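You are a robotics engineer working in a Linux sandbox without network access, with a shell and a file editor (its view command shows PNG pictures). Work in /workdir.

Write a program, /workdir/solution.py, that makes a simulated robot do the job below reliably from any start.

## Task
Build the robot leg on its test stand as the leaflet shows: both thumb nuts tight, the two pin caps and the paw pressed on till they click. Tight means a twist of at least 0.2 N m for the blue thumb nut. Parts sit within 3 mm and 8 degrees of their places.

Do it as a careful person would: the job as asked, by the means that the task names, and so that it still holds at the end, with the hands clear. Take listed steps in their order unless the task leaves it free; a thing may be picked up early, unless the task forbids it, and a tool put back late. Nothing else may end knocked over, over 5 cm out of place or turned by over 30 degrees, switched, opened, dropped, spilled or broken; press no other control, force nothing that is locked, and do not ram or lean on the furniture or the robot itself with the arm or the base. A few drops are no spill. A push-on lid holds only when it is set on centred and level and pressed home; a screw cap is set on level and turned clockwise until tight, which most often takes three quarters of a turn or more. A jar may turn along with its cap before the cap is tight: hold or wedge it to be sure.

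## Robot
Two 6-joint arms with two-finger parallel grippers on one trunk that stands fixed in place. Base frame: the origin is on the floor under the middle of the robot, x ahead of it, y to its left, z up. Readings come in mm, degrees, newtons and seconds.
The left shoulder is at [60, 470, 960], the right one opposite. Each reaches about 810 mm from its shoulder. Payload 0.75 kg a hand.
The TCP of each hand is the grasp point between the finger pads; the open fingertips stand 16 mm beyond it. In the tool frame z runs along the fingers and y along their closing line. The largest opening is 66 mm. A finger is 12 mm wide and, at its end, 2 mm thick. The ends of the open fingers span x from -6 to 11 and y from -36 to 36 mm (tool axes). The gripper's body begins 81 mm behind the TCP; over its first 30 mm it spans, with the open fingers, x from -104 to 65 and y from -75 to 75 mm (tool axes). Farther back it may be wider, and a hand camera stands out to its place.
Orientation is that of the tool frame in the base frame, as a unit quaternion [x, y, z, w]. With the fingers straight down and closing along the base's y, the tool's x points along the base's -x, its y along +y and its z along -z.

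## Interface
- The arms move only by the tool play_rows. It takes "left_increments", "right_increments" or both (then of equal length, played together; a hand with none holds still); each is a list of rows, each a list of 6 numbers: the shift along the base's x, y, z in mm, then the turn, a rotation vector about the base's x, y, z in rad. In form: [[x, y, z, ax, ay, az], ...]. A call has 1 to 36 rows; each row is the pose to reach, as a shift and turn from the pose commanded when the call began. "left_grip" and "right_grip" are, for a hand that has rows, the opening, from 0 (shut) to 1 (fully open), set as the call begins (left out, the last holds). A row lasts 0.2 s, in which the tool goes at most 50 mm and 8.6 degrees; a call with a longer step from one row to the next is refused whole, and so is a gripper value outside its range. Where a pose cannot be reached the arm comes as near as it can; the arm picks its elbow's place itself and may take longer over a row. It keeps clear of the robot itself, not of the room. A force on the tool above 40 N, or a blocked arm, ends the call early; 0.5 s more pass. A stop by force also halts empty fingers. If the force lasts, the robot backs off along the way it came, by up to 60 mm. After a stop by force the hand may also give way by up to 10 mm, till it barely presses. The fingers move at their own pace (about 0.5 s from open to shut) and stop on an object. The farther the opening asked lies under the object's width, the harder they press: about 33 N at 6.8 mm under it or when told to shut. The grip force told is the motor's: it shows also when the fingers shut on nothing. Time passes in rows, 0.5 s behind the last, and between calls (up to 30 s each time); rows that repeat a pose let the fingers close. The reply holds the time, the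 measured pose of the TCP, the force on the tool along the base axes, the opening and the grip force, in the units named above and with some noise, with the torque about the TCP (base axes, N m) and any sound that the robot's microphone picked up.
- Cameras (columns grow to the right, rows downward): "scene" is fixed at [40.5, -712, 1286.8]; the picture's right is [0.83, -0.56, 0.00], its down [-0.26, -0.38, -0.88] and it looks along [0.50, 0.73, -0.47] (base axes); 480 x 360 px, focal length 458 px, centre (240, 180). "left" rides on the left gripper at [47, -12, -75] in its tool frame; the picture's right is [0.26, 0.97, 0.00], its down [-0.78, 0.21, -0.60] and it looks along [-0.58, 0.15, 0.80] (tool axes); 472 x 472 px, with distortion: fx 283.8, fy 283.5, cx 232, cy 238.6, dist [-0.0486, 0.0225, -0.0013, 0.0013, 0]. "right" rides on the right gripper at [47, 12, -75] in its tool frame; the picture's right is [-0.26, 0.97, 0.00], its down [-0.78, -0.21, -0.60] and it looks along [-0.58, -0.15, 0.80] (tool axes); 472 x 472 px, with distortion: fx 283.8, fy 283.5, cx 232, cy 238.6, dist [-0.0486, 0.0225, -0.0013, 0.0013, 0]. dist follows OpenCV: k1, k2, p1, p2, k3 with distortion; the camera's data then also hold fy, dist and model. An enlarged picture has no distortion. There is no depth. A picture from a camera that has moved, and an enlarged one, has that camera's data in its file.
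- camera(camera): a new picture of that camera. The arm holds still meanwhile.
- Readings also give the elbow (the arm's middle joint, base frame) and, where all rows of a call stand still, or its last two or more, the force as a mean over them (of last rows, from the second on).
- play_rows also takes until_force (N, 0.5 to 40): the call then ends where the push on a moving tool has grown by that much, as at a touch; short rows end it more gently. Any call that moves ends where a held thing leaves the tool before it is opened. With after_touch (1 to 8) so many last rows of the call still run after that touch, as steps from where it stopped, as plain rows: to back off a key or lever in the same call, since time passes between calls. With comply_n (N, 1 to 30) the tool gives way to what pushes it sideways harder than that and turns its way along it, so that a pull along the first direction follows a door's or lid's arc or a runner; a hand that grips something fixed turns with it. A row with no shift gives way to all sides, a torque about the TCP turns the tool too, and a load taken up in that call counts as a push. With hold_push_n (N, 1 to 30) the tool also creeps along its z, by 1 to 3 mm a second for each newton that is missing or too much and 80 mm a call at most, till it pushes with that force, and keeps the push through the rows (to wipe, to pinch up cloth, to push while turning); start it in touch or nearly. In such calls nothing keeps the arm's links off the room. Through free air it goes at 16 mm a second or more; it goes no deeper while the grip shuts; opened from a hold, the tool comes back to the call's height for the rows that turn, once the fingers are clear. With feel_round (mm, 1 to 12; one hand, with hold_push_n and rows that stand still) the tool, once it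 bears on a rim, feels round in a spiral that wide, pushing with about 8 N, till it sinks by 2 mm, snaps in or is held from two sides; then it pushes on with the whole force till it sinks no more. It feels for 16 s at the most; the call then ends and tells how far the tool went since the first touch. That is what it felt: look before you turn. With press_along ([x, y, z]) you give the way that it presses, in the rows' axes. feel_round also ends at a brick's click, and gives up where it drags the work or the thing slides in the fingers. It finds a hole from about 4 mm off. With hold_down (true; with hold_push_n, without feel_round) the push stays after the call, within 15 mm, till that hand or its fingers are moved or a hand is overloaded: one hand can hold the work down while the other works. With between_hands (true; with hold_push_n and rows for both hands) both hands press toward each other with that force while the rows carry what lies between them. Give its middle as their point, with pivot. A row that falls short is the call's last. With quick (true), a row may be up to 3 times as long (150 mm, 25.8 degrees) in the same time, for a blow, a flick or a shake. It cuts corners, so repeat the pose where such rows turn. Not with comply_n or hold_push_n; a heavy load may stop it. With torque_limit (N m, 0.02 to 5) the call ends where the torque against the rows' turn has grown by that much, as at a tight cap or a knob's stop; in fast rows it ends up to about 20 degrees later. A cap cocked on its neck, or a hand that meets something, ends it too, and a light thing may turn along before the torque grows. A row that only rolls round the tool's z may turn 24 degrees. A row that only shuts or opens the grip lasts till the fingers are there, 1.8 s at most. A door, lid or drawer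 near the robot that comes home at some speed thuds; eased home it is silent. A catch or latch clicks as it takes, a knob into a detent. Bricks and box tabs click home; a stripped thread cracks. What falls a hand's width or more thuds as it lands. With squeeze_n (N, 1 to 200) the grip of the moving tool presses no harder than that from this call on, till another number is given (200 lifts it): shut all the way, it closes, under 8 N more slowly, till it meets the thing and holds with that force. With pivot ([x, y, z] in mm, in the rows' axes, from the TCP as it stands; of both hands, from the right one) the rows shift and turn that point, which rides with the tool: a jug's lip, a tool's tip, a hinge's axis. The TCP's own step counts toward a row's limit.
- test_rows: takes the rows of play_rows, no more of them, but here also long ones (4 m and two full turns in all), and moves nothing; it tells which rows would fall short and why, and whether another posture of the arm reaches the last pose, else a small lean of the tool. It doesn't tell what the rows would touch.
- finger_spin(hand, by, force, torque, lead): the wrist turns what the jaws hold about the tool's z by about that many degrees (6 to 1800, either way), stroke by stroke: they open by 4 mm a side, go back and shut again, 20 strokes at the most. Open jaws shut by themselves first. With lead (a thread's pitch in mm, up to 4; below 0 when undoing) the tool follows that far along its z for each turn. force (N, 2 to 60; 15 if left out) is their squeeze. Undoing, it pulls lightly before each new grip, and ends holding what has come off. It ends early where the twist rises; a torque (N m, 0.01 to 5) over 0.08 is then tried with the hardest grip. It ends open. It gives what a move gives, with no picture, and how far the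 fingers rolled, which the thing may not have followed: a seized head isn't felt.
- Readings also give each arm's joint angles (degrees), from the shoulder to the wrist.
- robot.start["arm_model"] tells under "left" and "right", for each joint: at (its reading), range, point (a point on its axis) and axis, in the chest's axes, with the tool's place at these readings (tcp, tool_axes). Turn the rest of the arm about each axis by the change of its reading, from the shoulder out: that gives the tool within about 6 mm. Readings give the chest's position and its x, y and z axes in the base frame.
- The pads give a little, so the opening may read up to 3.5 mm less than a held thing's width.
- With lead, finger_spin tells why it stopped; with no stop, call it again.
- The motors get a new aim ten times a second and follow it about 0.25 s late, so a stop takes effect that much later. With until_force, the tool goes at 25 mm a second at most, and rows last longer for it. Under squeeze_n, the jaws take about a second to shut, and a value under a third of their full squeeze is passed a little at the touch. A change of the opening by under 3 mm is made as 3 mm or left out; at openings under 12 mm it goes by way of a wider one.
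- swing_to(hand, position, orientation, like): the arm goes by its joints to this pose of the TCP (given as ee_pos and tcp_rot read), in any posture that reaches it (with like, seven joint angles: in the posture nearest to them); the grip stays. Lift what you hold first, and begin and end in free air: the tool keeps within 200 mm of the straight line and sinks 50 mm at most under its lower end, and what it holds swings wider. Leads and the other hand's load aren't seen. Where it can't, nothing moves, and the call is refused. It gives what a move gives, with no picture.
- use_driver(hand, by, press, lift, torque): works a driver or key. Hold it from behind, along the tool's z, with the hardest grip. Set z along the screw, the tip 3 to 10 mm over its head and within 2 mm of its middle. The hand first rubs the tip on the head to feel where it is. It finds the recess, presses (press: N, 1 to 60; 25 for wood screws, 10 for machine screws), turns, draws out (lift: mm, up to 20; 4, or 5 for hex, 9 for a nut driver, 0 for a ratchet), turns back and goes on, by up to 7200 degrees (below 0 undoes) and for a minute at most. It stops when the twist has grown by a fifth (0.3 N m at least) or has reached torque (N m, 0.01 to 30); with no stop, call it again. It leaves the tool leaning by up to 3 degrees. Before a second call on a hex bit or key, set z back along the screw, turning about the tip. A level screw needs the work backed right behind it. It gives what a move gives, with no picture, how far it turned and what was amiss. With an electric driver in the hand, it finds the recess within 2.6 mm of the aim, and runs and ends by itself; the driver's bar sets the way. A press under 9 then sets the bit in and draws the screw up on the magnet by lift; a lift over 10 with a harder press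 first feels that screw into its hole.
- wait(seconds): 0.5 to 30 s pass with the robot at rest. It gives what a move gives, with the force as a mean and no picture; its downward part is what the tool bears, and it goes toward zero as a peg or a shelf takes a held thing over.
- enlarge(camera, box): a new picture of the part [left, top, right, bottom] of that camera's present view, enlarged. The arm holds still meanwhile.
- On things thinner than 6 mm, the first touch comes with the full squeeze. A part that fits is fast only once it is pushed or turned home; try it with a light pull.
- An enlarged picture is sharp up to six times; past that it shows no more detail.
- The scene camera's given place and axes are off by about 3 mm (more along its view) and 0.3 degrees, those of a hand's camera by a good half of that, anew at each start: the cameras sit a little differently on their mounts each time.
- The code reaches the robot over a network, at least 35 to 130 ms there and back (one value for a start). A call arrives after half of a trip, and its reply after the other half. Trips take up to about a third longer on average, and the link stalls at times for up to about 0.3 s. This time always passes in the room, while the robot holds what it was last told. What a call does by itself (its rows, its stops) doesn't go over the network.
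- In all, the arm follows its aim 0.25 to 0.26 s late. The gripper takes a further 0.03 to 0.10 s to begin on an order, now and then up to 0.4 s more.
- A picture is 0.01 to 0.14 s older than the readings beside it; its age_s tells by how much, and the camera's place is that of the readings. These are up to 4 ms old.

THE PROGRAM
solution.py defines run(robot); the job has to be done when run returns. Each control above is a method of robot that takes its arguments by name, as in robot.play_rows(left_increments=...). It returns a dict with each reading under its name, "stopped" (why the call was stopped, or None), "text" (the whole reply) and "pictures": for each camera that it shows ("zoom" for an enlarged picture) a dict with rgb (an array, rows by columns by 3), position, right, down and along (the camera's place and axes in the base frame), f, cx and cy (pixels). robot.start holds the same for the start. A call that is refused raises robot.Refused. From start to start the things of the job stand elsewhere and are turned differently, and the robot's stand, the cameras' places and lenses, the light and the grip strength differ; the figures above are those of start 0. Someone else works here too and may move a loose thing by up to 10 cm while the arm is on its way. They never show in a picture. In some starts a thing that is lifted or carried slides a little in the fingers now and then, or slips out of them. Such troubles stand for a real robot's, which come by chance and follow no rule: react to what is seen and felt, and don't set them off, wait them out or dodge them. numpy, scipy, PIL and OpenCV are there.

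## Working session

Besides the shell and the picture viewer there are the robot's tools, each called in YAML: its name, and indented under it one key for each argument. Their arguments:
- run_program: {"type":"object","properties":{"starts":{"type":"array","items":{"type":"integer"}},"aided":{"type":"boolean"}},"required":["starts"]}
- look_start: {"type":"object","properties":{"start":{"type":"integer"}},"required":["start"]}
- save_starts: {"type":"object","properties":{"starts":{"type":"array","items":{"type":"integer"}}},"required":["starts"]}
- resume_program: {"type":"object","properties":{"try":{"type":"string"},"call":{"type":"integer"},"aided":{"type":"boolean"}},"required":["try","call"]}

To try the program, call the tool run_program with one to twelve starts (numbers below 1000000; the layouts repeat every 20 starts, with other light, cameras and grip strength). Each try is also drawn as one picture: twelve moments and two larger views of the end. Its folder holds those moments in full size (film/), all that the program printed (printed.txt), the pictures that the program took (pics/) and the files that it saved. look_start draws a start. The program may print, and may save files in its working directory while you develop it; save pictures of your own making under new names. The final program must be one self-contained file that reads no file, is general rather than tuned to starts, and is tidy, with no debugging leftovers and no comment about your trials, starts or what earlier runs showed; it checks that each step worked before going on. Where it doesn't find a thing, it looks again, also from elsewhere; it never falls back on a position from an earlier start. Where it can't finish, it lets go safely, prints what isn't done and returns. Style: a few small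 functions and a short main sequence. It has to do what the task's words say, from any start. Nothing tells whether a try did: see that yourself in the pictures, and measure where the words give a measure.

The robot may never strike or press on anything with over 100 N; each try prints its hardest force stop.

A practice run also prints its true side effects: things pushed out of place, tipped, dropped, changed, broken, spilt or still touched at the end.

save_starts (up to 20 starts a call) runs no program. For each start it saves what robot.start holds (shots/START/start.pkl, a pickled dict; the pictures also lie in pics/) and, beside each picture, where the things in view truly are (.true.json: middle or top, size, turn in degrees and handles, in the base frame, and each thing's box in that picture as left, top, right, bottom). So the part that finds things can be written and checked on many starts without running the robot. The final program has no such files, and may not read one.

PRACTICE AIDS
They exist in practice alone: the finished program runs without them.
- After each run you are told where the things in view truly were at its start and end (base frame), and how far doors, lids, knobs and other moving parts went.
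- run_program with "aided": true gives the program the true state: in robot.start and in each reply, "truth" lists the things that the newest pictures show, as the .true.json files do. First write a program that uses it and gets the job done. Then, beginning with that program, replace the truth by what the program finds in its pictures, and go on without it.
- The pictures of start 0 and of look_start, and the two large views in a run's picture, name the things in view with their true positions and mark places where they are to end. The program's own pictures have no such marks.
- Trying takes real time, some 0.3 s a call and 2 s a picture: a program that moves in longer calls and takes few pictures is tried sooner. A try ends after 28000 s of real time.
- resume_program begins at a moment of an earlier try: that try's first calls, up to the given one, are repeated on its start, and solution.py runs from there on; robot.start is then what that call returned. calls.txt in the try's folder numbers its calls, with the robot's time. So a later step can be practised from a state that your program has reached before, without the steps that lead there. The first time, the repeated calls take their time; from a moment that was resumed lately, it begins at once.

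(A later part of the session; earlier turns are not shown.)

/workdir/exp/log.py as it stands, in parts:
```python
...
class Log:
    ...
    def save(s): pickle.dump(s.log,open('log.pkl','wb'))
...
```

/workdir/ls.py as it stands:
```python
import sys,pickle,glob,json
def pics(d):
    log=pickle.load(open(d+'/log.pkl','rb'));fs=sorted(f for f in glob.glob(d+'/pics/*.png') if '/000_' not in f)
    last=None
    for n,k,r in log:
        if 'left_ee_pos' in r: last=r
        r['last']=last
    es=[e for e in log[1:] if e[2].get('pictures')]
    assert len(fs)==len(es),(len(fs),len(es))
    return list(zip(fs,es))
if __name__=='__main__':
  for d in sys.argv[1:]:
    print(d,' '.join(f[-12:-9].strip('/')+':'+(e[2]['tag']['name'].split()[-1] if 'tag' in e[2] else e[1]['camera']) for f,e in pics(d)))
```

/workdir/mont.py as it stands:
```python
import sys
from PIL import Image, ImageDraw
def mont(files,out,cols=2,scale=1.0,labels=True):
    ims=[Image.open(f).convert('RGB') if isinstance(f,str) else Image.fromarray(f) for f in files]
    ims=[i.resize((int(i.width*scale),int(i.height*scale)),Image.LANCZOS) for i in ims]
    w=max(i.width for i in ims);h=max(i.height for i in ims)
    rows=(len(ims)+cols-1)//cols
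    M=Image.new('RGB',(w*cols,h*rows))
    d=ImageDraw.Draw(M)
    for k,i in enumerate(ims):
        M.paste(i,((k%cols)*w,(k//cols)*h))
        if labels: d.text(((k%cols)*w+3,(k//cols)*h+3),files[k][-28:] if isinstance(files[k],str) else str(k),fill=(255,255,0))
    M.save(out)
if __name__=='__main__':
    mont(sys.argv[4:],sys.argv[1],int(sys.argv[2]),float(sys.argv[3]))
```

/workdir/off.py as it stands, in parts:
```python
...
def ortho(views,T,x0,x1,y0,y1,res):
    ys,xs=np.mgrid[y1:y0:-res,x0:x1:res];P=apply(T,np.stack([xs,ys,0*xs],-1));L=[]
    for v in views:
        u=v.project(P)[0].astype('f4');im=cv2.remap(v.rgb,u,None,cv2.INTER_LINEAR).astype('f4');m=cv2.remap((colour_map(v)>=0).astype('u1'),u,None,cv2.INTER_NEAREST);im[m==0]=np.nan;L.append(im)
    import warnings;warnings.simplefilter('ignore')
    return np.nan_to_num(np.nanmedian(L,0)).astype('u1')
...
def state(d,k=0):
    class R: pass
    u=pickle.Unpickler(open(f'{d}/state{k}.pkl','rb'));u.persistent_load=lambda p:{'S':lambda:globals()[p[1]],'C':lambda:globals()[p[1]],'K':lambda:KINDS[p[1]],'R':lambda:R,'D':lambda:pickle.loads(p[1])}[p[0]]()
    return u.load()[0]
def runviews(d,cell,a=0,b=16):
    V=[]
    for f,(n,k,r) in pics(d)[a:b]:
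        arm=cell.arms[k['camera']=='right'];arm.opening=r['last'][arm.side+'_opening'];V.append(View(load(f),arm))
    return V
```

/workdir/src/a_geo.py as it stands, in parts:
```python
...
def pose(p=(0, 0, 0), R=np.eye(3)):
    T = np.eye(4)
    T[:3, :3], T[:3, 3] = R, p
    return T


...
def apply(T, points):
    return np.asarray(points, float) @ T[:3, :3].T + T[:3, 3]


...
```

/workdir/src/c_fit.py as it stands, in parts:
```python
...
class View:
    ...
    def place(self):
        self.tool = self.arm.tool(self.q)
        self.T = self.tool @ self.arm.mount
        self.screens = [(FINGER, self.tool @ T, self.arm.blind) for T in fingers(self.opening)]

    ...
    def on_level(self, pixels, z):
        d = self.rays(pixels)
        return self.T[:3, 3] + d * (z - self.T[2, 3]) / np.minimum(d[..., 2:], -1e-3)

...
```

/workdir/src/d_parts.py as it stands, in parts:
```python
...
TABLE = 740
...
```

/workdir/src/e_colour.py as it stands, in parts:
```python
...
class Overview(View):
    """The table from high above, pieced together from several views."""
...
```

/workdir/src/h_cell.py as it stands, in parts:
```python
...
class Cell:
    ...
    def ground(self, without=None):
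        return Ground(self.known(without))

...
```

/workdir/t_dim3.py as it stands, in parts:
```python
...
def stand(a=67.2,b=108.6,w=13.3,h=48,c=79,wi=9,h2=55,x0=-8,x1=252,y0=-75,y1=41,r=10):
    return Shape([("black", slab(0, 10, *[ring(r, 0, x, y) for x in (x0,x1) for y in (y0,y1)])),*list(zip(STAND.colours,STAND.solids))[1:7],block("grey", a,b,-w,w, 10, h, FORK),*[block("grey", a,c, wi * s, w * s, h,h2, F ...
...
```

```bash
cd /workdir; sed -n 133,150p src/h_cell.py; cat src/i_build.py src/j_main.py; sed -n 95,180p src/e_colour.py
```

```text
        """A close, slanting picture of these points past the other things, from another side than an other view."""
        centre, ground, choices = points.mean(0), self.ground(), []
        distance = max(165, 2 * norm(points - centre, axis=1).max())
        for arm in self.arms:
            tools = np.array([viewing(arm, centre, distance * k, roll, (lean, 0), arm.mount[:3, 2])
                              for k in (1, 1.3, 1.7) for roll in range(0, 360, 20) for lean in range(-15, 50, 15)])
            eyes = (tools @ arm.mount)[:, :3, 3]
            sights = unit(eyes - centre)
            costs = strain(arm, tools) + 20 * (sights[:, 2] - .78) ** 2 + norm(eyes - centre, axis=1) / 150
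            costs += .3 * (arm in self.parked) + 1e3 * (ground.depths(tools, HAND, [10])[0] > -12)
            if other:
                costs += 10 * (sights @ unit(other.T[:3, 3] - centre) - .6).clip(0)
            choices += [(cost, arm, tool) for cost, tool in zip(costs, tools) if cost < 1e3]

        def cost(choice):
            return choice[0] - 4 * View.foreseen(*choice[1:]).shows(points, self.screens(without)).mean()

        if not choices:


# ---------------------------------------------------------------- putting the parts in their places


class Step:
    """A part's place on the stand, the height over it at which it meets what guides it, and those guides."""

    def __init__(self, name, x, y, z, entry, *guides):
        self.name, self.place, self.entry = name, flat(x, y, z), entry
        self.guides, self.points = [guide for guide, *_ in guides], np.array([[*point, z + entry] for _, *point in guides])
        self.tips_frame = x == KNEE
        self.depth = min(entry - 2.5, 7.5) if self.tips_frame else 2.5


CRANK_PIN, SHIN_PIN = (SHAFT + LEVER[0], LEVER[1]), (KNEE + LEVER[0], LEVER[1])
FOOT_PIN, PRONGS = apply(FORK, [(100, 0, 0), (73, 0, 0)])[:, :2]
LEAFLET_STEPS = [
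    Step("frame", 0, 0, 38, 46, ("stand", 0, 0), ("stand", MID, 0)),
    Step("servo", 42, 0, 19, 27, ("frame", 25, 0), ("frame", 60, 0)),
    Step("crank", SHAFT, 0, 55, 8, ("servo", SHAFT, 0)),
    Step("bearing", KNEE, 0, 46, 25.5, ("frame", KNEE, 0)),
    Step("shin", KNEE, 0, 48, 7, ("bearing", KNEE, 0), ("stand", *PRONGS)),
    Step("bearing", KNEE, 0, 57, 14.5, ("shin", KNEE, 0)),
    Step("rod", *CRANK_PIN, 63, 13, ("crank", *CRANK_PIN), ("shin", *SHIN_PIN)),
    *[Step("cap", *point, 69, 7, ("rod", *point)) for point in (CRANK_PIN, SHIN_PIN)],
    *[Step("spacer", x, 0, 46, 38, ("stand", x, 0)) for x in (0, MID)],
    Step("cover", 0, 0, 66, 18, ("stand", 0, 0), ("stand", MID, 0)),
    *[Step("nut", x, 0, 72, 12, ("cover", x, 0)) for x in (0, MID)],
    Step("paw", *FOOT_PIN, 63, 10, ("shin", *FOOT_PIN))]


PUSH_FITS = "cap", "paw"
SEATED = 1.7        # a part counts as seated up to this height over its place
TIGHT = .33         # newton metres


def aim(cell, arm, step):
    """Looks at the guides and the held part; gives the tool's pose that truly sets the one on the other."""
    cost, tool, rise = cell.hold_at(arm, cell.stand.T @ step.place, 9)
    if not np.isfinite(cost):
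        raise Trouble(f"the {step.name} sits badly in the fingers")
    goal, meant, found = tool @ inv(arm.load.grip), apply(cell.stand.T, step.points), []
    guides = [cell.built.get(guide, cell.stand) for guide in step.guides]
    cell.travel(arm, cell.vantage(arm, raised(tool, max(step.entry + 20, 42)), list(zip(guides, meant))))
    cell.measure_in_hand(arm)
    for thing, point in zip(guides, meant):
        around = ring(42 if thing is cell.stand else 25, point[2] - 12, *point[:2], 8)
        fit = cell.measure(arm, thing, (1, 1, .5), (.1, .1, .5), 2, around)
        if fit.count > 40 and fit.score < .22:
            raise Trouble(f"the {thing.name} is not where it was")
        found.append(apply(fit.T @ inv(thing.T), point))
    log('  guides', (found - meant).ravel(), 'rise', round(rise, 1), 'tilt', round(np.arccos(-tool[2, 2]) / DEG))  # DEV
    turn = swing(*[unit((points[-1] - points[0]) * [1, 1, 0]) for points in (meant, found)])
    tool = pose(np.mean(found, 0), turn) @ pose(-meant.mean(0)) @ goal @ arm.load.grip
    return tool, apply(inv(tool), np.array(found) - Z * step.entry), rise


def offset(arm, tool, points):
    """How far these points of the hand are from where they would be at the tool's pose."""
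    return (apply(arm.tool(), points) - apply(tool, points)).mean(0)


def slide_in(arm, step, tool, points):
    """Lowers the held part onto its guides and rubs it lightly round on them; tells whether it dropped in."""
    def show(t): log('  ', t, (apply(arm.tool(), points) - apply(tool, points)).ravel(), arm.reply.get(arm.side + '_force'))  # DEV
    arm.move(raised(tool, step.entry + 20), pace=12)
    arm.move(raised(tool, step.entry + 6), pace=5)
    arm.settle(raised(tool, step.entry + 4), points, .7, 3)
    show('settled')  # DEV
    arm.load.place = step.place
    for radius in (.7, 1.3) if step.tips_frame else ():
        arm.bear(raised(tool, step.entry - .5), .5, radius)
        show('pre')  # DEV
    arm.move(raised(tool, step.entry - step.depth - 1.5), pace=2, learn=False)
    for radius in .5, 1, 1.4, 1.8, 2.3, 0:
        show(f'r{radius}')  # DEV
        height = offset(arm, tool, points)[2]
        if height < step.entry - step.depth or not radius:
            return height < step.entry - step.depth
        arm.bear(raised(tool, height), 1.2, radius)


def lower(arm, tool, points, floor):
    """Lowers a part along its guides in short steps and shakes it where it sticks; gives the height it is left at."""
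    *aside, height = offset(arm, tool, points)
    tool, stuck = pose((*aside, 0)) @ tool, 0
    while height > floor + 1.2 and stuck < 3:
        arm.move(raised(tool, max(height - 8, floor - 1)), pace=3, learn=False)
        before, height = height, offset(arm, tool, points)[2]
        if height > max(before - 2.5, floor + 1.2):
            stuck += 1
            arm.bear(raised(tool, height), 1 + stuck, .6 * stuck)
            height = offset(arm, tool, points)[2]
    log('   lower', stuck, (apply(arm.tool(), points) - apply(tool, points)).ravel(), arm.reply.get(arm.side + '_force'))  # DEV
    return height


def press(arm, most):
    """Presses straight down, harder each time up to so many newtons, till something clicks."""
    tool, clicks = arm.tool(), arm.clicks
    for push in np.linspace(0, most, int(most / 3) + 1)[1:]:
        arm.bear(raised(tool, arm.tool()[2, 3] - tool[2, 3]), push, rows=2)
        log('   press', push, gap(arm.tool(), tool)[:3], arm.reply.get(arm.side + '_force'))  # DEV
        if arm.clicks > clicks:
            break
    arm.bear(arm.tool(), 0, rows=2)


def insert(cell, arm, step):
    """Sets the held part on its guides and lets it go there."""
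    for _ in range(3):
        tool, points, rise = aim(cell, arm, step)
        floor = max(rise, step.entry - 12 if step.tips_frame else 0, 2)
        if slide_in(arm, step, tool, points) and (
                step.name in (*PUSH_FITS, "nut") or lower(arm, tool, points, floor) < max(floor + 2.5, step.entry - 7)):
            break
        arm.move(raised(tool, step.entry + 15), pace=5)
    else:
        raise Trouble(f"the {step.name} does not find its guides")
    if step.name in PUSH_FITS:
        press(arm, 15)
    cell.let_go(arm)


def inspect(cell, part, step):
    """Looks from two sides; gives the part's heights over its seat at the guides, or None if it is not on them."""
    part.T = goal = cell.stand.T @ step.place
    seats = apply(cell.stand.T, step.points - Z * step.entry)
    points = apply(goal, part.shape.probes[::5]) if part.shape.radius > 50 else ring(45, seats[0, 2], *seats.mean(0)[:2], 12)
    views = cell.observe_twice(np.vstack([points, seats + Z * (step.entry + 10)]), part)
    cell.track_stand(views)
    goal, screens = cell.stand.T @ step.place, cell.screens(part)
    across = np.cross(Z, unit(seats[-1] - seats[0]))
    guesses = [raised(about(seats.mean(0), across * tilt * DEG) @ goal, height) for height in np.arange(0, step.entry + 2, 2)
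               for tilt in ((0, 1.5, -1.5, 3, -3, 4.5, -4.5) if across.any() else [0])]
    met = np.sum([[peaks[0][0] for peaks in sweep(view, part.shape, guesses, 1, screens)] for view in views], 0)
    score, T = max([agree(part.shape, guesses[k], views, spread(2, 3), screens) for k in {0, *np.argsort(-met)[:3]}], key=first)
    misses = apply(T @ inv(step.place), step.points - Z * step.entry) - apply(cell.stand.T, step.points - Z * step.entry)
    log(shown(part.shape, T, views, screens), 'inspect', part.name, round(score, 2), f'/{part.clarity:.2f}', misses.ravel(), g6(T, goal)[3:], 'TRUE', true_offset(cell, part, step))  # DEV
    part.last, part.T = T, T if score > .4 * part.clarity else None
    if part.T is not None and norm(misses[:, :2], axis=1).max() < 3.5 and misses[:, 2].max() < step.entry - 2.5:
        return misses[:, 2]
    return None


def poke(cell, part, point, push):
    """Presses a part down at a point of its top with both fingertips, which straddle any pin there."""
    opening = dict(spacer=11, shin=25, cap=0, paw=0).get(part.name, 13)
    tips = [pose(R=rot(Y * tilt * DEG) @ DOWN) @ pose((np.clip(tilt / 3, -5, 5) - 2.85, 0, -17)) for tilt in range(-50, 51, 10)]
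    tools = (pose(point) @ turns(Z, 15)[:, None] @ tips).reshape(-1, 4, 4)
    crowding = cell.ground().crowding(raised(tools, 3), np.full(len(tools), opening), 0, 3)[0]
    costs = np.array([strain(arm, tools) + crowding for arm in cell.arms])
    if not np.isfinite(costs.min()):
        raise Trouble(f"no hand can press on the {part.name}")
    a, k = np.unravel_index(costs.argmin(), costs.shape)
    arm, tool = cell.arms[a], tools[k]
    cell.travel(arm, raised(tool, 45), grip=opening)
    arm.move(raised(tool, 25))
    arm.settle(raised(tool, 22), within=1, tries=3)
    arm.move(raised(tool, 4), pace=4)
    arm.settle(raised(tool, 3), within=.8, tries=2)
    arm.move(raised(tool, -1), pace=2, learn=False)
    log('  poke', arm.side, round(np.arccos(-tool[2, 2]) / DEG), g6(arm.tool(), tool))  # DEV
    press(arm, push)
    arm.move(raised(arm.tool(), 45))


def plan_strokes(cell, part, T):
    """The arm, the grip and the angle of the longest easy stroke that turns a nut at T clockwise."""
    kind, choices = part.kind, []
    easy = (kind.grips[:, 2, 2] < -.5) & (kind.costs < .4)
    tools = T @ turns(-Z, 10)[:, None] @ kind.grips[easy]
    crowding = cell.ground(part).crowding(tools.reshape(-1, 4, 4), np.full(tools[..., 0, 0].size, kind.widths[0]), SLACK)[0]
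    for arm in cell.arms:
        costs, q = strain(arm, tools) + crowding.reshape(36, -1) + kind.costs[easy], arm.joints(tools)
        total = costs
        for n in range(1, 19):
            smooth = abs(np.roll(q, -n, 0) - np.roll(q, 1 - n, 0)).max(-1) < 40
            total = total + np.where(smooth, np.roll(costs, -n, 0), np.inf)
            k = np.unravel_index(total.argmin(), total.shape)
            choices.append((total[k] / (n + 1) + 12 / n, arm, tools[k], 10 * n))
    cost, *plan = min(choices, key=first)
    if not np.isfinite(cost):
        raise Trouble("no hand can turn the nut")
    return plan


def twist(cell, part, step, height):
    """Turns a nut, so high over its seat, stroke by stroke till the twist stops the hand or the fingers slip."""
    goal = cell.stand.T @ step.place
    arm, tool, stroke = plan_strokes(cell, part, goal)
    opening, turned = part.kind.widths[0] + SLACK, 0

    def at(angle, done):
        return raised(about(goal[:3, 3], -Z * angle * DEG) @ tool, max(height - done / 360, 0))

    cell.travel(arm, raised(at(0, 0), 30), grip=opening)
    arm.move(raised(at(0, 0), 5), pace=5)
    arm.settle(at(0, 0), within=1, tries=3)
    while turned < 360 * (max(height, 0) + 1.5):
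        arm.grip(0)
        if abs(arm.opening + SLACK - opening) > 4:
            raise Trouble("the fingers missed the nut")
        arm.follow([at(a, turned + a) for a in np.arange(5, stroke + 1, 5)], learn=False, torque_limit=TIGHT)
        if arm.adrift:
            break
        turned += stroke
        arm.grip(opening)
        arm.follow([at(a, turned) for a in np.linspace(stroke, 0, stroke // 7 + 2)[1:]])
    log('  twist', arm.side, stroke, round(np.arccos(-tool[2, 2]) / DEG), 'turned', round(turned), arm.reply[arm.side + '_torque'], arm.opening)  # DEV
    cell.let_go(arm)


def seat(cell, part, step, clicks=0):
    """Checks a part on its guides and presses or screws it home; tells whether it stays there."""
    fast = step.name not in (*PUSH_FITS, "nut")
    for push in (15, 21, 27, 0) if step.name in PUSH_FITS else (3, 6, 9, 0):
        if step.tips_frame and not seat(cell, cell.built["frame"], LEAFLET_STEPS[0]):
            cell.built["frame"].T = cell.stand.T @ LEAFLET_STEPS[0].place
        heights = inspect(cell, part, step)
        if heights is None:
            return False
        fast |= step.name in PUSH_FITS and cell.clicks() > clicks
        if fast and heights.max() < SEATED:
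            part.T = cell.stand.T @ step.place
            return True
        if push and step.name == "nut":
            twist(cell, part, step, heights.max())
            fast = heights.max() < SEATED
        elif push:
            rise = step.place[2, 3] + heights.max() + part.shape.solids[0][:, 2].max()
            poke(cell, part, apply(cell.stand.T, [*step.points[heights.argmax(), :2], rise]), push)
    if step.name in (*PUSH_FITS, "nut"):
        print(f"Not sure that the {step.name} is fast.")
    return step.name in (*PUSH_FITS, "nut") or heights.max() < 3


def recover(cell, step):
    """Empties the hands and, if a step got as far as the stand, makes sure of the stand and the frame."""
    cell.free_hands()
    if step and not cell.track_stand(cell.observe_twice(apply(cell.stand.T, STAND.corners))):
        cell.survey()
    if step and step.tips_frame:
        seat(cell, cell.built["frame"], LEAFLET_STEPS[0])


def carry_out(cell, step):
    """Does one step of the leaflet, and does it again where it did not work."""
    part, clicks = None, cell.clicks()
    for _ in range(6):
        try:
            if part is None or part.place is None:
                arm = cell.fetch(step.name, step.place)
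                part = arm.load
                insert(cell, arm, step)
            if seat(cell, part, step, clicks):
                cell.built[step.name] = part
                return
            part.place = None
            log('NOT SEATED')  # DEV
        except (Trouble, cell.arms[0].robot.Refused) as trouble:
            log('TROUBLE', trouble)  # DEV
            print(f"Trying again: {trouble}.")
            with contextlib.suppress(Trouble):
                recover(cell, step if part else None)
    raise Trouble(f"the {step.name} could not be fitted")


def run(robot):
    cell, steps = Cell(robot, [step.name for step in LEAFLET_STEPS]), list(LEAFLET_STEPS)
    try:
        cell.survey()
        while steps:
            carry_out(cell, steps[0])
            steps.pop(0)
    except (Trouble, robot.Refused) as trouble:
        print(f"Giving up: {trouble}. Not fitted: {', '.join(step.name for step in steps)}.")
    for _ in range(3):
        with contextlib.suppress(Trouble, robot.Refused):
            cell.free_hands()
        for colour, polygon in faces:
            cv2.fillConvexPoly(labels, polygon - low.astype("i4"), colours.index(colour) + 1)
        halo = (cv2.dilate(labels, np.ones((2 * rim + 1,) * 2, "u1")) > 0) & (labels == 0)
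        score = -1e-3 * norm(np.mgrid[-r:r + 1, -r:r + 1], axis=0) / r * (labels > 0).sum()
        for k, colour in enumerate(colours):
            if colour not in maps:
                votes = worth(colour)[np.array(layers)]
                votes = np.float32(votes.sum(0) / (np.count_nonzero(votes, 0) + .5))
                maps[colour] = cv2.blur(votes, (shrink, shrink))[::shrink, ::shrink]
            part = cv2.warpAffine(maps[colour], np.c_[np.eye(2), r - low], tuple(map(int, size + 2 * r)))
            score += cv2.matchTemplate(part, np.float32(labels == k + 1), cv2.TM_CCORR)
            if k == 0:
                score -= cv2.matchTemplate(np.maximum(part, 0), np.float32(halo), cv2.TM_CCORR)
        shift = (np.array(np.unravel_index(score.argmax(), score.shape)[::-1]) - r) * shrink
        results.append((score.max() / scale ** 2, pose(view.on_level(pixel + shift, middle[2]) - middle) @ T))
    return results


class Overview(View):
    """The table from high above, pieced together from several views."""

    def __init__(self, views, known=(), grain=4):
        self.T = pose((490, 80, TABLE + 4000), np.diag([1., -1, -1]))
        self.f, self.size = 4000 / grain, np.array([620, 1200]) // grain
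        self.centre, self.maps = self.size / 2, [(view, unexplained(view, known)) for view in views]
        self.table, self.rise = np.ones(self.size[::-1], "u1"), 0
        layers, margin = self.layers(0), np.ones((28 // grain + 1,) * 2)
        bare = np.isin(layers, (0, 1)).sum(0) > (layers != -1).sum(0) / 2
        bare = cv2.morphologyEx(bare.astype("u1"), cv2.MORPH_OPEN, margin)
        if bare.any():
            self.table = cv2.erode(cv2.fillConvexPoly(bare, cv2.convexHull(np.argwhere(bare)[:, ::-1]), 1), margin)
        level = self.on_level(np.indices(self.size).T, TABLE + 27)
        self.rise = Ground(known).depths(np.eye(4), level[..., None, :], [3])[0].clip(0, 50)[..., None]

    def layers(self, height):
        """What each view shows at this height over the table or on top of tall things, where it looks down steeply."""
        level, layers = self.on_level(np.indices(self.size).T, TABLE + height + self.rise), []
        for view, colours in self.maps:
            layers.append(cv2.remap(colours, view.project(level)[0].astype("f4"), None, cv2.INTER_NEAREST, borderValue=-1))
            layers[-1][unit(view.T[:3, 3] - level)[..., 2] < .5] = -1
        return np.where(self.table, layers, COLOURS.index("wood"))

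    def find(self, shape, x, y, reach, yaws, heights=(8,)):
        guesses = [flat(x, y, TABLE, yaw) @ pose(-shape.middle * [1, 1, 0]) for yaw in yaws]
        return max([found for z in heights for found in match(self, self.layers(z), shape, guesses, reach)], key=first)


def recognise(kind, views, point, known, ground, hints=()):
    """How well a part of this kind, somewhere near a point, can agree with two views, and at which pose."""
    shape, eyes = kind.shape, np.array([view.T[:3, 3] for view in views])
    layers = [[unexplained(view, known)] for view in views]
    screens = [(thing.shape, thing.T, -.1) for thing in known]

    def unsupported(T):
        sunk, afloat = ground.depths(T, shape.corners, (-3, 6)) * np.array([1, -1])
        return max(sunk - 3, afloat - 9, 0)

    def cross(one, other):
        rays = unit(np.array([apply(T, shape.middle) for _, T in (one, other)]) - eyes)
        ends = eyes + rays * np.linalg.lstsq(rays.T * [1, -1], eyes[1] - eyes[0], rcond=None)[0][:, None]
        T = pose(ends.mean(0), one[1][:3, :3]) @ pose(-shape.middle)
        return (one[0] + other[0]) / (1 + (norm(ends[0] - ends[1]) + unsupported(T)) ** 2 / 64), T

    def rate(guesses, reach):
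        found = [sweep(view, shape, guesses, reach, screens if reach < 9 else ()) if kind.round else
                 zip(match(view, layer, shape, guesses, reach, int(view.f / 160) + 1)) for view, layer in zip(views, layers)]
        return sorted([max(itertools.starmap(cross, itertools.product(*pair)), key=first) for pair in zip(*found)], key=first)

    def polish(T, turn, bonus):
        score, T = agree(shape, T, views, spread(3, turn), screens)
        return score * bonus / (1 + unsupported(T) / 4), T

    rated = rate([pose(point, R) @ pose(-shape.middle) for R in kind.attitudes], 22)
    fits = [polish(rate([T], 6)[0][1], 8, 1) for T in hints]
    while rated and len(fits) < 13:
        T = rated[-1][1]
        rated = [pair for pair in rated if kind.angle(pair[1], T) > 35]
        for step in 10, 5, 5, 2.5:
            T = rate([T @ about(shape.middle, axis * step * DEG) for axis in (0 * X, X, -X, Y, -Y, Z, -Z)], 3)[-1][1]
        fits.append(polish(T, 12, 1))
        T = fits[-1][1]
        if abs(T[2, 2]) > .985:
            level = about(apply(T, shape.middle), rotvec(swing(T[:3, 2] * np.sign(T[2, 2]), Z))) @ T
            fits.append(polish(level, (.01, .01, 3), 1.15))
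    fits.append(polish(max(fits, key=first)[1] @ about(shape.middle, X * np.pi), 8, 1))
    return max(fits, key=first)
```

```bash
cd /workdir; cat src/d_parts.py; cat off.py t9.py; ls runs/035*/ | head -40; ls runs/035_start93/*.pkl | grep state
```

```text
# ---------------------------------------------------------------- the things, each in its own frame

TABLE = 740
MID, SHAFT, KNEE = 107, 52, 167         # along the thigh from the hip stud
LEVER = -11.83, 25.38                   # the crank's pin from the shaft, and the shin's from the knee
BEAM = flat(0, 0, 0, -40)               # the shin's beam from the knee
FOOT = apply(BEAM, (100, 0, 0))[:2]


def disc(colour, r, z, x=0, y=0, facing=1):
    return colour, ring(r, z, x, y, 24), Z * facing


def block(colour, x0, x1, y0, y1, z0, z1, T=np.eye(4)):
    return colour, apply(T, slab(z0, z1, rect(x0, x1, y0, y1)))


def barrel(colour, r, height, low, high):
    return colour, lathe([(r - low, 0), (r, low + .01), (r, height - high), (r - high, height)])


def bore(r, z0, z1, x=0, n=24, start=0):
    return [ring(r, z, x, 0, n, start) for z in (z0, z1)]


FORK = flat(KNEE, 0, 0) @ BEAM
STAND = Shape([("black", slab(0, 10, *[ring(10, 0, x, y) for x in (-8, 252) for y in (-75, 41)])),
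               *[(None, slab(10, 38, ring(8, 0, x))) for x in (0, MID)],
               *[(None, pin(3, 38, 84, x)) for x in (0, MID)],
               *[("grey", slab(10, z, ring(6, 0, x + LEVER[0], LEVER[1]))) for x, z in ((SHAFT, 55), (KNEE, 48))],
               block("grey", 67, 109, -13.45, 13.45, 10, 47.6, FORK),
               *[block("grey", 67, 79, 9 * s, 13.45 * s, 47.6, 55.9, FORK) for s in (1, -1)]],
              [("white", rect(12, 112, -73.7, -60.5, 10), Z)], spacing=2)
BOARD = Shape([block("green", -125, 125, -140, 140, 0, 11), block("grey", -125, 125, 134, 140, 11, 26.7)], spacing=3)
CRADLES = Shape([block("grey", x - 4, x + 4, y + a * s, y + b * s, 11, z) for y, end, half in ((-102, 65, 16), (-44, 40, 7), (12, 60, 12.5))
                 for x in (end, -end) for a, b, z in ((0, half + 9, 19), (half + 2, half + 9, 24)) for s in (1, -1)], spacing=9)
LEAFLET = Shape([(None, np.vstack([rect(0, 150, -210, 210), rect(148, 150, -210, 210, 260)]))], spacing=5)
LEAFLET_FOOT = Shape([block("white", 0, 60, -210, 210, 0, 1), block("wood", -25, 0, -210, 210, 0, 1)], spacing=20)
CHEST = Shape([block(None, -450, 400, 270, 600, 0, 310)], spacing=50)        # beyond the left board
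BENCH = Shape([block(None, -450, 400, -600, -285, 0, 70)], spacing=50)       # beyond the right board
BLOB = Shape([barrel("any", 7, 8, 1, 1)], spacing=5)
SPOT = Shape([barrel(None, 12, 25, 1, 1)], spacing=5)
FRAME = Shape([("slate", slab(0, 8, ring(14, 0), ring(14, 0, KNEE), rect(42, 72, -17.5, 17.5))),
               (None, pin(3.95, 8, 33.8, KNEE, chamfer=1.2))], [],
              [bore(3.35, 0, 8), bore(3.35, 0, 8, MID), [rect(21.65, 62.35, -10.35, 10.35, z) for z in (0, 8)]], 1.5)
ROD = Shape([("orange", slab(0, 6, ring(7, 0), ring(7, 0, KNEE - SHAFT)))], [],
            [bore(3.35, 0, 6, x) for x in (0, KNEE - SHAFT)], 1.5)
COVER = Shape([("white", slab(0, 6, ring(12.5, 0), ring(12.5, 0, KNEE)))], [],
              [bore(r, 0, 6, x) for r, x in ((3.35, 0), (3.35, MID), (4.35, KNEE))], 1.5)
SHIN = Shape([("grey", slab(0, 15, ring(16, 0))), ("grey", slab(0, 15, ring(12.1, 0), ring(7, 0, *LEVER))),
              ("grey", apply(BEAM, slab(0, 15, rect(0, .1, -13.1, 13.1), rect(54.9, 55, -8.25, 8.25)))),
              block("grey", 54, 100, -8.25, 8.25, 0, 15, BEAM), ("grey", slab(0, 15, ring(11, 0, *FOOT))),
              (None, pin(3, 15, 28, *LEVER)), (None, pin(4, 15, 25, *FOOT))], [],
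             [bore(11.15, 9, 15, n=36), bore(11.15, 0, 5, n=36), bore(5.95, 5, 9)], 1.5)
SERVO = Shape([block("black", -19.77, 19.77, -9.9, 9.9, 0, 34.3), block("black", -26.7, 26.7, -9.3, 9.3, 27.2, 29.7),
               ("black", slab(34.3, 35.7, ring(9.3, 0, 10))), ("brass", slab(35.7, 43.7, ring(4.62, 0, 10, n=6, start=-5)))],
              [*[disc("brass", 2.07, 29.7, 23.9 * s, 5 * t) for s in (1, -1) for t in (1, -1)],
               *[("purple", rect(-19.7, 19.7, 8, 21.5, 9.9 * s)[:, [0, 2, 1]], s * Y) for s in (1, -1)],
               *[("purple", rect(-9.9, 9.9, 8, 21.5, 19.77 * s)[:, [2, 0, 1]], s * X) for s in (1, -1)]])
CRANK = Shape([("orange", slab(0, 8, ring(9.5, 0), ring(7, 0, *LEVER))), (None, pin(3, 8, 21, *LEVER))], [],
              [bore(4.8, 0, 8, n=6, start=-5)])
BEARING = Shape([barrel(None, 11, 7, .7, .7)],
                [disc(colour, r, z, facing=s) for z, s in ((7, 1), (0, -1)) for colour, r in (("blue", 9.3), (None, 6))],
                [bore(4.1, 0, 7)])
SPACER = Shape([barrel(None, 7.5, 20, .7, .7)], [], [bore(3.3, 0, 20)])
CAP = Shape([barrel("white", 8, 10.5, 0, 1.5)], [disc(None, 3.2, 0, facing=-1)] * 4)
NUT = Shape([("blue", lathe([(12.7, 5.3), (12.2, 14.9)])), ("brass", slab(0, 5.3, ring(7, 0)))],
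            [disc(None, 3.3, 0, facing=-1)], [[ring(3.3, 14.1), ring(4.15, 14.9)]])
PAW = Shape([("black", lathe([(15.9, 0), (16, 13.3), (13, 17.5)]))], [disc("black", 4.2, 0, facing=-1)])

FINGER = Shape([("black", np.vstack([rect(-2.2, 7.9, 0, 1.4, 17), rect(-22.2, 20.3, 5, 27.8, -45)])),
                block("black", -22, 29, 7, 32, -85, -45)], spacing=2)
PALM = Shape([block("black", -25, 33, -78, 78, -115, -78), block("black", 30, 68, -38, 38, -100, -62),
              block("black", -106, -45, -28, 28, -155, -100), block("black", -45, 45, -45, 45, -240, -115)], spacing=7)
MIRROR = np.diag([1., -1, 1, 1])


def fingers(opening):
    """Both fingers' poses in the tool's frame."""
    return [side @ pose(Y * opening / 2) for side in (np.eye(4), MIRROR)]
import glob,json,pickle,time,sys
from PIL import Image
from ls import pics
from mont import mont
exec(''.join(open(f).read() for f in sorted(glob.glob('/workdir/src/*.py'))))
np.set_printoptions(precision=2,suppress=True,linewidth=200)
def load(f):
    c=json.load(open(f[:-4]+'.json'));c['rgb']=np.array(Image.open(f).convert('RGB'));return c
SH=dict(stand=STAND,frame=FRAME,rod=ROD,cover=COVER,shin=SHIN,servo=SERVO,crank=CRANK,bearing=BEARING,spacer=SPACER,cap=CAP,nut=NUT,paw=PAW)
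def truthpose(t):
    sh=SH[t['name'].split()[-1]];R=rot(Z*t['yaw']*DEG);return pose(np.array(t['centre'])-R@sh.middle,R)
def draw(view,items,s=2):
    im=cv2.resize(view.rgb,None,fx=s,fy=s,interpolation=cv2.INTER_CUBIC)
    for k,(sh,T) in enumerate(items):
        e=Edges(view,sh,T,.5,[(a,b,-.1) for j,(a,b) in enumerate(items) if j!=k],most=3000)
        if not len(e.index): continue
        m,w,_=e.match(T,.15)
        for u,ww in zip(e.pixels,w): cv2.circle(im,tuple(np.round((u*s+(s-1)/2)*16).astype(int)),12,(0,255,0) if ww>.25 else (255,0,0),-1,cv2.LINE_AA,4)
    return im
def replay(d):
    log=pickle.load(open(d+'/log.pkl','rb'))
    class Rb: start=log[0][2]
    arms={s:Arm(Rb,s) for s in('left','right')};views=[]
    for f,(n,k,r) in pics(d):
        a=arms[k['camera']];a.note(r['last']);v=View(load(f),a);v.file=f;v.box=k['box'];views.append(v)
    return log,arms,views
def survey(d,full=True):
    log,arms,views=replay(d);E,L=pickle.load(open(d+'/cal.pkl','rb'))
    big=[v for v in views if v.box[2]-v.box[0]>400]
    for a,e in zip(arms.values(),E): a.errors=e;a.green=board_green([v for v in big if v.arm is a])
    for v in views: v.place()
    return log,arms,big if full else views,L
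def ortho(views,T,x0,x1,y0,y1,res):
    ys,xs=np.mgrid[y1:y0:-res,x0:x1:res];P=apply(T,np.stack([xs,ys,0*xs],-1));L=[]
    for v in views:
        u=v.project(P)[0].astype('f4');im=cv2.remap(v.rgb,u,None,cv2.INTER_LINEAR).astype('f4');m=cv2.remap((colour_map(v)>=0).astype('u1'),u,None,cv2.INTER_NEAREST);im[m==0]=np.nan;L.append(im)
    import warnings;warnings.simplefilter('ignore')
    return np.nan_to_num(np.nanmedian(L,0)).astype('u1')
def unpack(d):
    v=View.__new__(View);v.__dict__.update(d);v.rgb=cv2.imdecode(d['jpg'],1);v.blurred={};v.colours=None
    class A: green=d['green']
    v.arm=A;v.screens=[(globals()[a],b,c) for a,b,c in d['screens']];return v
def fitpkl(f):
    n,T,vs,*g=pickle.load(open(f,'rb'));return globals()[n],T,[unpack(d) for d in vs],(g or [None])[0]
def log(*a): pass
def state(d,k=0):
    class R: pass
    u=pickle.Unpickler(open(f'{d}/state{k}.pkl','rb'));u.persistent_load=lambda p:{'S':lambda:globals()[p[1]],'C':lambda:globals()[p[1]],'K':lambda:KINDS[p[1]],'R':lambda:R,'D':lambda:pickle.loads(p[1])}[p[0]]()
    return u.load()[0]
def runviews(d,cell,a=0,b=16):
    V=[]
    for f,(n,k,r) in pics(d)[a:b]:
        arm=cell.arms[k['camera']=='right'];arm.opening=r['last'][arm.side+'_opening'];V.append(View(load(f),arm))
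    return V
from off import *
import off
off.log=print
for d,k in (('034_start94',13),('034_start82',3)):
    c=state('runs/'+d,k);s=LEAFLET_STEPS[k];p=[p for p in c.parts if p.name==s.name and p.place is None][0]
    if k==3: p.T=p.last=flat(348.1,-10.1,738.9)
    t=time.time();arm,tool,w,T=c.route(p,c.stand.T@s.place,6);print(arm.side,tool[:3,1:].T,T[:3,2:].T,time.time()-t)
c=state('runs/034_start93');V=runviews('runs/034_start93',c)
for a in c.arms: a.errors*=0
for v in V: v.place()
c.overlook=lambda:V;c.landmarks();print(apply(c.stand.T,STAND.middle))
runs/035_start82/:
calls.txt
film
film.png
fit001.jpg
fit001.pkl
fit002.jpg
fit002.pkl
fit003.jpg
fit003.pkl
fit004.jpg
fit004.pkl
fit005.jpg
fit005.pkl
fit006.jpg
fit006.pkl
fit007.jpg
fit007.pkl
fit008.jpg
fit008.pkl
fit009.jpg
fit009.pkl
fit010.jpg
fit010.pkl
fit011.jpg
fit011.pkl
fit012.jpg
fit012.pkl
fit013.jpg
fit013.pkl
fit014.jpg
fit014.pkl
fit015.jpg
fit015.pkl
fit016.jpg
fit016.pkl
fit017.jpg
fit017.pkl
fit018.jpg
fit018.pkl
runs/035_start93/state0.pkl
```

```bash
cd /workdir; cat exp/full.py exp/log.py; for s in 82 89 92 93; do echo == $s; ls runs/035_start$s | grep state | tr '\n' ' '; grep -n "route\|TROUBLE\|Giving" runs/035_start$s/out.txt | tail -8 | cut -c1-220; done; cat src/b_arm.py | sed -n 1,60p
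```

```text
RESUME=None;UPTO=15
def run(robot):
    robot=ROBOT[0]=Log(robot);cv2.setNumThreads(1);k=0;cell=None
    try:
        if RESUME: cell,k=restore(robot,RESUME)
        else: cell=Cell(robot,[s.name for s in LEAFLET_STEPS]);cell.survey()
        for k in range(k,UPTO):
            dump(cell,robot,k);carry_out(cell,LEAFLET_STEPS[k])
        dump(cell,robot,UPTO);log('DONE')
    except (Trouble,robot.Refused) as e: log('GIVE UP',k,e);print('GIVE UP',k,e)
    except Exception:
        import traceback;log('CRASH',traceback.format_exc()[-700:]);print('CRASH')
    try: cell.free_hands()
    except Exception as e: log('END',e)
    robot.save()

import pickle, time
np.set_printoptions(precision=1, suppress=True, linewidth=200)
OUT = open('out.txt', 'w')
def log(*a): print(*a, file=OUT, flush=True)
class Log:
    def __init__(s,robot):
        s.base=0; s.r=robot; s.start=robot.start; s.Refused=robot.Refused; s.log=[('start',{},s.strip(robot.start))]
    def strip(s,r):
        d=dict(r)
        if d.get('pictures'): d['pictures']={k:{a:b for a,b in v.items() if a!='rgb'} for k,v in d['pictures'].items()}
        return d
    def __getattr__(s,n):
        f=getattr(s.r,n)
        def g(**k):
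            t=time.time(); r=f(**k); d=s.strip(r); d['real']=time.time()-t; s.log.append((n,k,d)); return r
        return g
    def save(s): pickle.dump(s.log,open('log.pkl','wb'))
def down(yaw,tilt=0): return rot([0,0,yaw*DEG])@rot([0,-tilt*DEG,0])@np.diag([-1.,1,-1])
def truthpose(t):
    n=t['name'].split()[-1];sh=STAND if n=='stand' else KINDS[n].shape;R=rot(Z*t['yaw']*DEG);return pose(np.array(t['centre'])-R@sh.middle,R)
NF=[0];KEEP=True
def nameof(shape): return [k for k,x in globals().items() if x is shape][0]
def pack(v,screens=()): return {**{k:getattr(v,k) for k in('T','f','centre','size','q','opening','tool')},'jpg':cv2.imencode('.png',v.rgb)[1],'side':v.arm.side,'green':v.arm.green,'screens':[(nameof(a),b,c) for a,b,c in [*v.screens,*screens]]}
def shown(shape,T,views,screens=(),guess=None):
    v=views[-1];im=v.rgb.copy();e=Edges(v,shape,T,.5,screens,most=300)
    if len(e.index):
        for u,w in zip(e.pixels,e.match(T,.15)[1]): cv2.circle(im,tuple(np.round(u*16).astype(int)),14,(0,255,0) if w>.25 else (255,0,0),-1,cv2.LINE_AA,4)
    NF[0]+=1;cv2.imwrite(f'fit{NF[0]:03d}.jpg',im[...,::-1])
    if KEEP: pickle.dump((nameof(shape),T,[pack(v,screens) for v in views],guess),open(f'fit{NF[0]:03d}.pkl','wb'))
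    return f'#{NF[0]}'
def g6(A,B): return gap(A,B)/[1,1,1,DEG,DEG,DEG]
class PK(pickle.Pickler):
    def persistent_id(s,o):
        if isinstance(o,Shape): return ('S',nameof(o))
        if isinstance(o,Kind): return ('K',[k for k in KINDS if KINDS[k] is o][0])
        if isinstance(o,Log): return ('R',0)
        if isinstance(o,dict) and 'pictures' in o: return ('D',pickle.dumps({k:v for k,v in o.items() if k!='pictures'}))
        if isinstance(o,type) and o.__name__ in('Cell','Arm','Part','Thing'): return ('C',o.__name__)
def dump(cell,robot,k):
    call=len(robot.log)-1+robot.base;PK(open(f'state{k}.pkl','wb')).dump((cell,k,call));log('STATE',k,'call',call,'t',round(time.time()-T0),'cpu',round(time.process_time()))
def restore(robot,f):
    u=pickle.Unpickler(open(f,'rb'));u.persistent_load=lambda p:{'S':lambda:globals()[p[1]],'C':lambda:globals()[p[1]],'K':lambda:KINDS[p[1]],'R':lambda:robot,'D':lambda:pickle.loads(p[1])}[p[0]]()
    cell,k,robot.base=u.load();return cell,k
T0=time.time();ROBOT=[None]
def true_offset(cell,part,step):
    tr=truths(ROBOT[0]);st=[t for t in tr if 'stand' in t['name']];ps=[t for t in tr if t['name'].split()[-1]==part.name]
    if not st or not ps: return ''
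    S=truthpose(st[0]);o=[apply(inv(S),t['centre'])-apply(step.place,part.shape.middle) for t in ps];return min(o,key=norm).round().astype(int)
def truths(robot):
    out=[]
    for n,k,r in robot.log[::-1]:
        for t in r.get('truth') or []:
            if not any(t['name']==u['name'] and (t['name'].split()[-1] not in('bearing','cap','nut','spacer') or norm(np.subtract(t['centre'],u['centre']))<8) for u in out): out.append(t)
    return out
== 82
state0.pkl state1.pkl state10.pkl state11.pkl state12.pkl state2.pkl state3.pkl state4.pkl state5.pkl state6.pkl state7.pkl state8.pkl state9.pkl 300:route nut [inf inf] [0.  1.6]
301:TROUBLE no way to grip the nut
302:route nut [inf inf] [0.  1.6]
303:TROUBLE no way to grip the nut
304:route nut [inf inf] [0.  1.6]
305:TROUBLE no way to grip the nut
306:route nut [inf inf] [0.  1.6]
307:TROUBLE no way to grip the nut
== 89
state0.pkl state1.pkl state2.pkl state3.pkl state4.pkl state5.pkl state6.pkl state7.pkl 185:route cap [inf inf inf inf inf inf inf inf inf inf inf inf inf inf] [0.3 0.4]
186:TROUBLE no way to grip the cap
187:route cap [inf inf inf inf inf inf inf inf inf inf inf inf inf inf] [0.3 0.4]
188:TROUBLE no way to grip the cap
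189:route cap [inf inf inf inf inf inf inf inf inf inf inf inf inf inf] [0.3 0.4]
190:TROUBLE no way to grip the cap
191:route cap [inf inf inf inf inf inf inf inf inf inf inf inf inf inf] [0.3 0.4]
192:TROUBLE no way to grip the cap
== 92
state0.pkl state1.pkl state10.pkl state11.pkl state2.pkl state3.pkl state4.pkl state5.pkl state6.pkl state7.pkl state8.pkl state9.pkl 281:route spacer [0.6] [0.2 0.4]
297:route spacer [1.8 5.8 3.  2.9 2.9 2.9 3.1 3.  3.  2.9 2.9 2.9 3.1 3. ] [0.2 0.5]
313:route cover [1.] [ 1. inf]
330:route cover [1.] [ 1. inf]
346:route cover [1.] [ 1. inf]
363:route cover [1.] [ 1. inf]
380:route cover [1.] [ 1. inf]
396:route cover [1.] [ 1. inf]
== 93
state0.pkl 163:route frame [inf 6.8 6.8 6.8 6.8 6.8 6.8 6.8 5.9 5.5 6.8 6.8 6.8] [inf 0.9]
170:route frame [inf 6.8 6.8 6.8 6.8 6.8 6.8 6.8 5.9 5.5 6.8 6.8 6.8] [inf 0.9]
176:TROUBLE the frame does not come to lie right
178:route frame [inf 6.8 6.8 6.8 6.8 6.8 6.8 6.8 5.9 5.5 6.8 6.8 6.8] [inf 0.9]
185:route frame [inf 6.8 6.8 6.8 6.8 6.8 6.8 6.8 5.9 5.5 6.8 6.8 6.8] [inf 0.9]
192:route frame [inf 6.8 6.8 6.8 6.8 6.8 6.8 6.8 5.9 5.5 6.8 6.8 6.8] [inf 0.9]
199:route frame [inf 6.8 6.8 6.8 6.8 6.8 6.8 6.8 5.9 5.5 6.8 6.8 6.8] [inf 0.9]
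205:TROUBLE the frame does not come to lie right


# ---------------------------------------------------------------- the arms

LOWEST_JOINTS = np.array([-170, -100, 14, -120, 12, -170])
HIGHEST_JOINTS = np.array([170, 67, 172, 120, 122, 170])
FRICTION = np.array([.3, .65, .5, .12, .12, .3])        # degrees by which each joint trails its aim
WEIGHT = 6.8                                            # newtons that make the arm sag so
SAG = np.array([0, .14, .1, .16, .11, 0])               # degrees of sag for each mm that a degree lifts the tool


def forward(q):
    """The tool's pose from the shoulder at joint angles q, and how each degree of them moves it."""
    T, frames = np.eye(4), []
    links = (0, 0, 0), (0, 0, 0), (59.55, 0, 300), (0, 0, 300), (0, 0, 0), (0, 0, 0)
    for angle, axis, link in zip(q, (Z, Y, Y, Z, Y, Z), links):
        T = T @ pose(link, rot(axis * angle * DEG))
        frames.append((T[:3, 3], T[:3, :3] @ axis))
    T = T @ pose(Z * 199.8)
    points, axes = np.array(frames).transpose(1, 0, 2)
    return T, np.c_[np.cross(axes, T[:3, 3] - points), axes].T * DEG


def backward(T):
    """The joint angles, elbow up, that put the tool at T from the shoulder; the elbow's is 0 out of reach."""
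    x, y, z = np.moveaxis(T[..., :3, 3] - 199.8 * T[..., :3, 2], -1, 0)
    upper, offset = np.hypot(59.55, 300), np.arctan2(59.55, 300)
    bend = np.arccos(np.clip((x * x + y * y + z * z - upper ** 2 - 300 ** 2) / (600 * upper), -1, 1))
    lean = np.arctan2(np.hypot(x, y), z) - np.arctan2(300 * np.sin(bend), upper + 300 * np.cos(bend))
    turn = np.arctan2(y, x)
    x, y, z = np.moveaxis(T[..., :3, :3], (-2, -1), (0, 1))
    x, y = x * np.cos(turn) + y * np.sin(turn), y * np.cos(turn) - x * np.sin(turn)
    x, z = x * np.cos(lean + bend) - z * np.sin(lean + bend), z * np.cos(lean + bend) + x * np.sin(lean + bend)
    wrist = np.arctan2(y[2], x[2]), np.arccos(np.clip(z[2], -1, 1)), np.arctan2(z[1], -z[0])
    return np.stack([turn, lean - offset, (bend + offset) * (bend > 0), *wrist], -1) / DEG


class Trouble(Exception):
    """A step did not work."""


def camera_pose(picture):
    axes = np.array([picture["right"], picture["down"], picture["along"]]).T
    return pose(picture["position"], Rotation.from_matrix(axes).as_matrix())


class Arm:
    """One arm: its readings, the errors in them, and moves that allow for its soft, sticky joints."""

    def __init__(self, robot, side):
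        self.robot, self.side = robot, side
        s = self.sign = 1 if side == "left" else -1
        self.shoulder = pose((60, 470 * s, 960))
        self.errors, self.blind, self.clicks, self.load = np.zeros(17), 3., 0, None
        self.seat = camera_pose(dict(position=(47, -12.6 * s, -75.5), right=(.2565 * s, .9665, 0),
                                     down=(-.7755, .206 * s, -.5965), along=(-.577, .153 * s, .8025)))
        self.note(robot.start)
        self.told_mount = inv(self.read) @ camera_pose(robot.start["pictures"][side])
        self.sent, self.adrift = self.resting(), False
        self.trim, self.way, self.green = np.zeros(6), np.zeros(6), None
```

```bash
cd /workdir; cat > t10.py <<'E'
from off import *
import off
off.log=print
ims=[]
for d,k in (('035_start82',12),('035_start89',7),('035_start93',0)):
    c=state('runs/'+d,k);h=c.ground().grown[1]
    im=cv2.applyColorMap(np.uint8(np.sqrt((h-TABLE).clip(0,90)/90)*255),cv2.COLORMAP_TURBO)[100:750,150:1250][::-1,::-1,::-1]
    ims.append(cv2.resize(im,None,fx=.6,fy=.6,interpolation=cv2.INTER_AREA))
    print(d,'stand',c.stand.T[:2,3],[b.T[:2,3] for b in c.boards])
    for p in c.parts:
        if p.T is not None and p.place is None: print('  ',p.name,apply(p.T,p.shape.middle),p.T[:3,2])
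Image.fromarray(np.vstack(ims)).save('v/a.png')
E
python t10.py
```

```text
035_start82 stand [386.26 207.87] [array([501.41, 430.38]), array([ 506.43, -187.01])]
   paw [ 424.57 -320.94  757.14] [ 0.01 -0.66  0.75]
   nut [ 572.99 -249.64  759.37] [-0. -0.  1.]
   nut [ 660.26 -105.35  748.19] [-0. -0.  1.]
035_start89 stand [314.9   37.62] [array([448.11, 375.5 ]), array([ 456.12, -242.05])]
   cover [459.68 374.41 761.68] [ 0.  0. -1.]
   paw [ 346.16 -337.78  761.26] [ 0. -0.  1.]
   nut [ 538.29 -128.51  758.58] [-0. -0.  1.]
   nut [ 523.27 -330.87  759.49] [-0. -0.  1.]
   spacer [ 507.   -273.11  761.5 ] [0. 0. 1.]
   spacer [ 513.87 -234.05  761.17] [0. 0. 1.]
   cap [407.66 -83.63 744.65] [-0.  0. -1.]
   cap [ 514.71 -380.07  746.46] [ 0. -0.  1.]
035_start93 stand [665.    44.85] [array([546.73, 341.31]), array([ 551.66, -244.69])]
   frame [444.39 351.24 776.18] [-0. -0.  1.]
   cover [557.91 341.26 761.71] [-0. -0.  1.]
   shin [632.88 331.98 764.8 ] [-0.  0.  1.]
   rod [502.12 345.68 761.88] [-0. -0.  1.]
   servo [ 507.54 -252.58  773.2 ] [ 0. -0.  1.]
   crank [ 391.68 -277.79  756.51] [-0.28  0.    0.96]
   paw [ 513.71 -366.18  761.62] [0. 0. 1.]
   nut [ 649.9  -200.65  758.56] [-0.  0.  1.]
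   nut [ 636.98 -244.98  758.56] [-0.  0.  1.]
   spacer [ 570.84 -128.92  760.85] [-0. -0. -1.]
   spacer [ 568.52 -256.88  761.14] [0. 0. 1.]
   bearing [ 586.58 -212.22  754.84] [-0.  0.  1.]
   bearing [ 467.35 -120.75  754.1 ] [ 0. -0.  1.]
   cap [ 382.02 -153.64  745.01] [-0. -0. -1.]
   cap [ 618.48 -384.02  746.36] [-0. -0.  1.]
```

View /workdir/v/a.png

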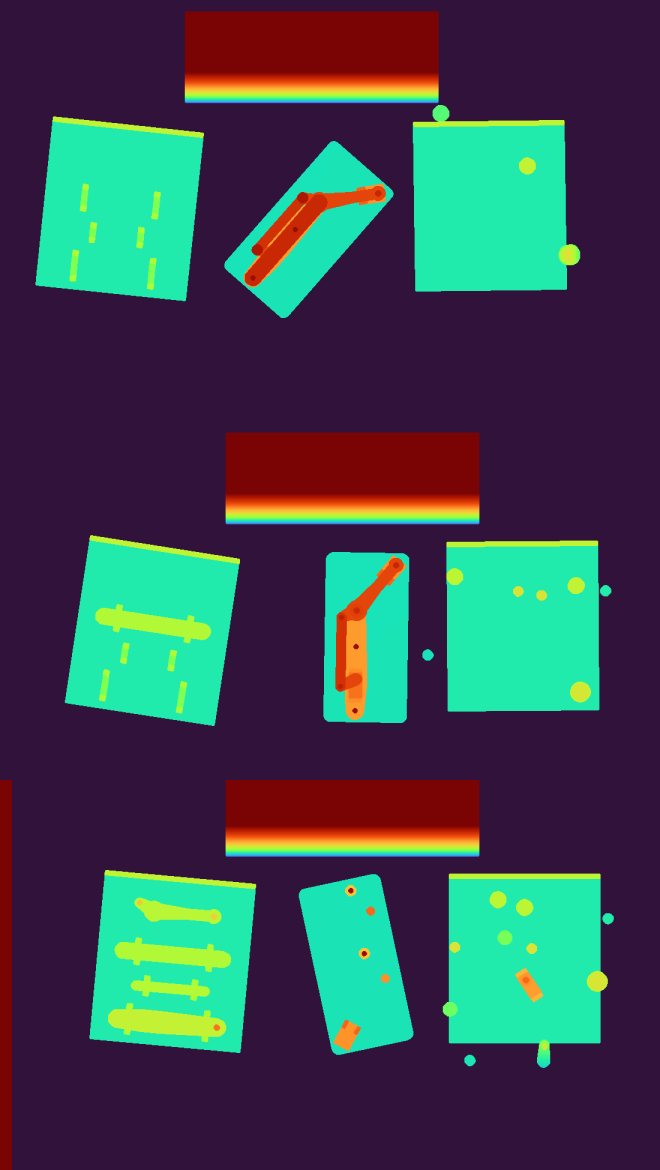

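```bash
cd /workdir; cat > t11.py <<'E'
from off import *
ims=[]
for d in ('035_start82','035_start89','035_start93','035_start94'):
    c=state('runs/'+d,0);V=runviews('runs/'+d,c)
    for v in V: v.place()
    im=ortho(V,pose((0,0,TABLE)),100,850,-600,750,2.5)
    o=Overview(V);P=o.on_level(np.argwhere(o.table)[:,::-1],TABLE);print(d,P.min(0),P.max(0),[b.T[:2,3] for b in c.boards])
    for x in range(100,850,100): cv2.line(im,(int((x-100)/2.5),0),(int((x-100)/2.5),8),(255,0,0))
    ims.append(im)
Image.fromarray(np.hstack(ims)).save('v/a.png')
E
python t11.py
```

```text
035_start82 [ 308. -452.  740.] [796. 680. 740.] [array([501.41, 430.38]), array([ 506.43, -187.01])]
035_start89 [ 264. -516.  740.] [796. 680. 740.] [array([448.11, 375.5 ]), array([ 456.12, -242.05])]
035_start93 [ 364. -516.  740.] [796. 680. 740.] [array([546.73, 341.31]), array([ 551.66, -244.69])]
035_start94 [ 312. -516.  740.] [796. 680. 740.] [array([496.49, 343.86]), array([ 508.75, -239.76])]
```

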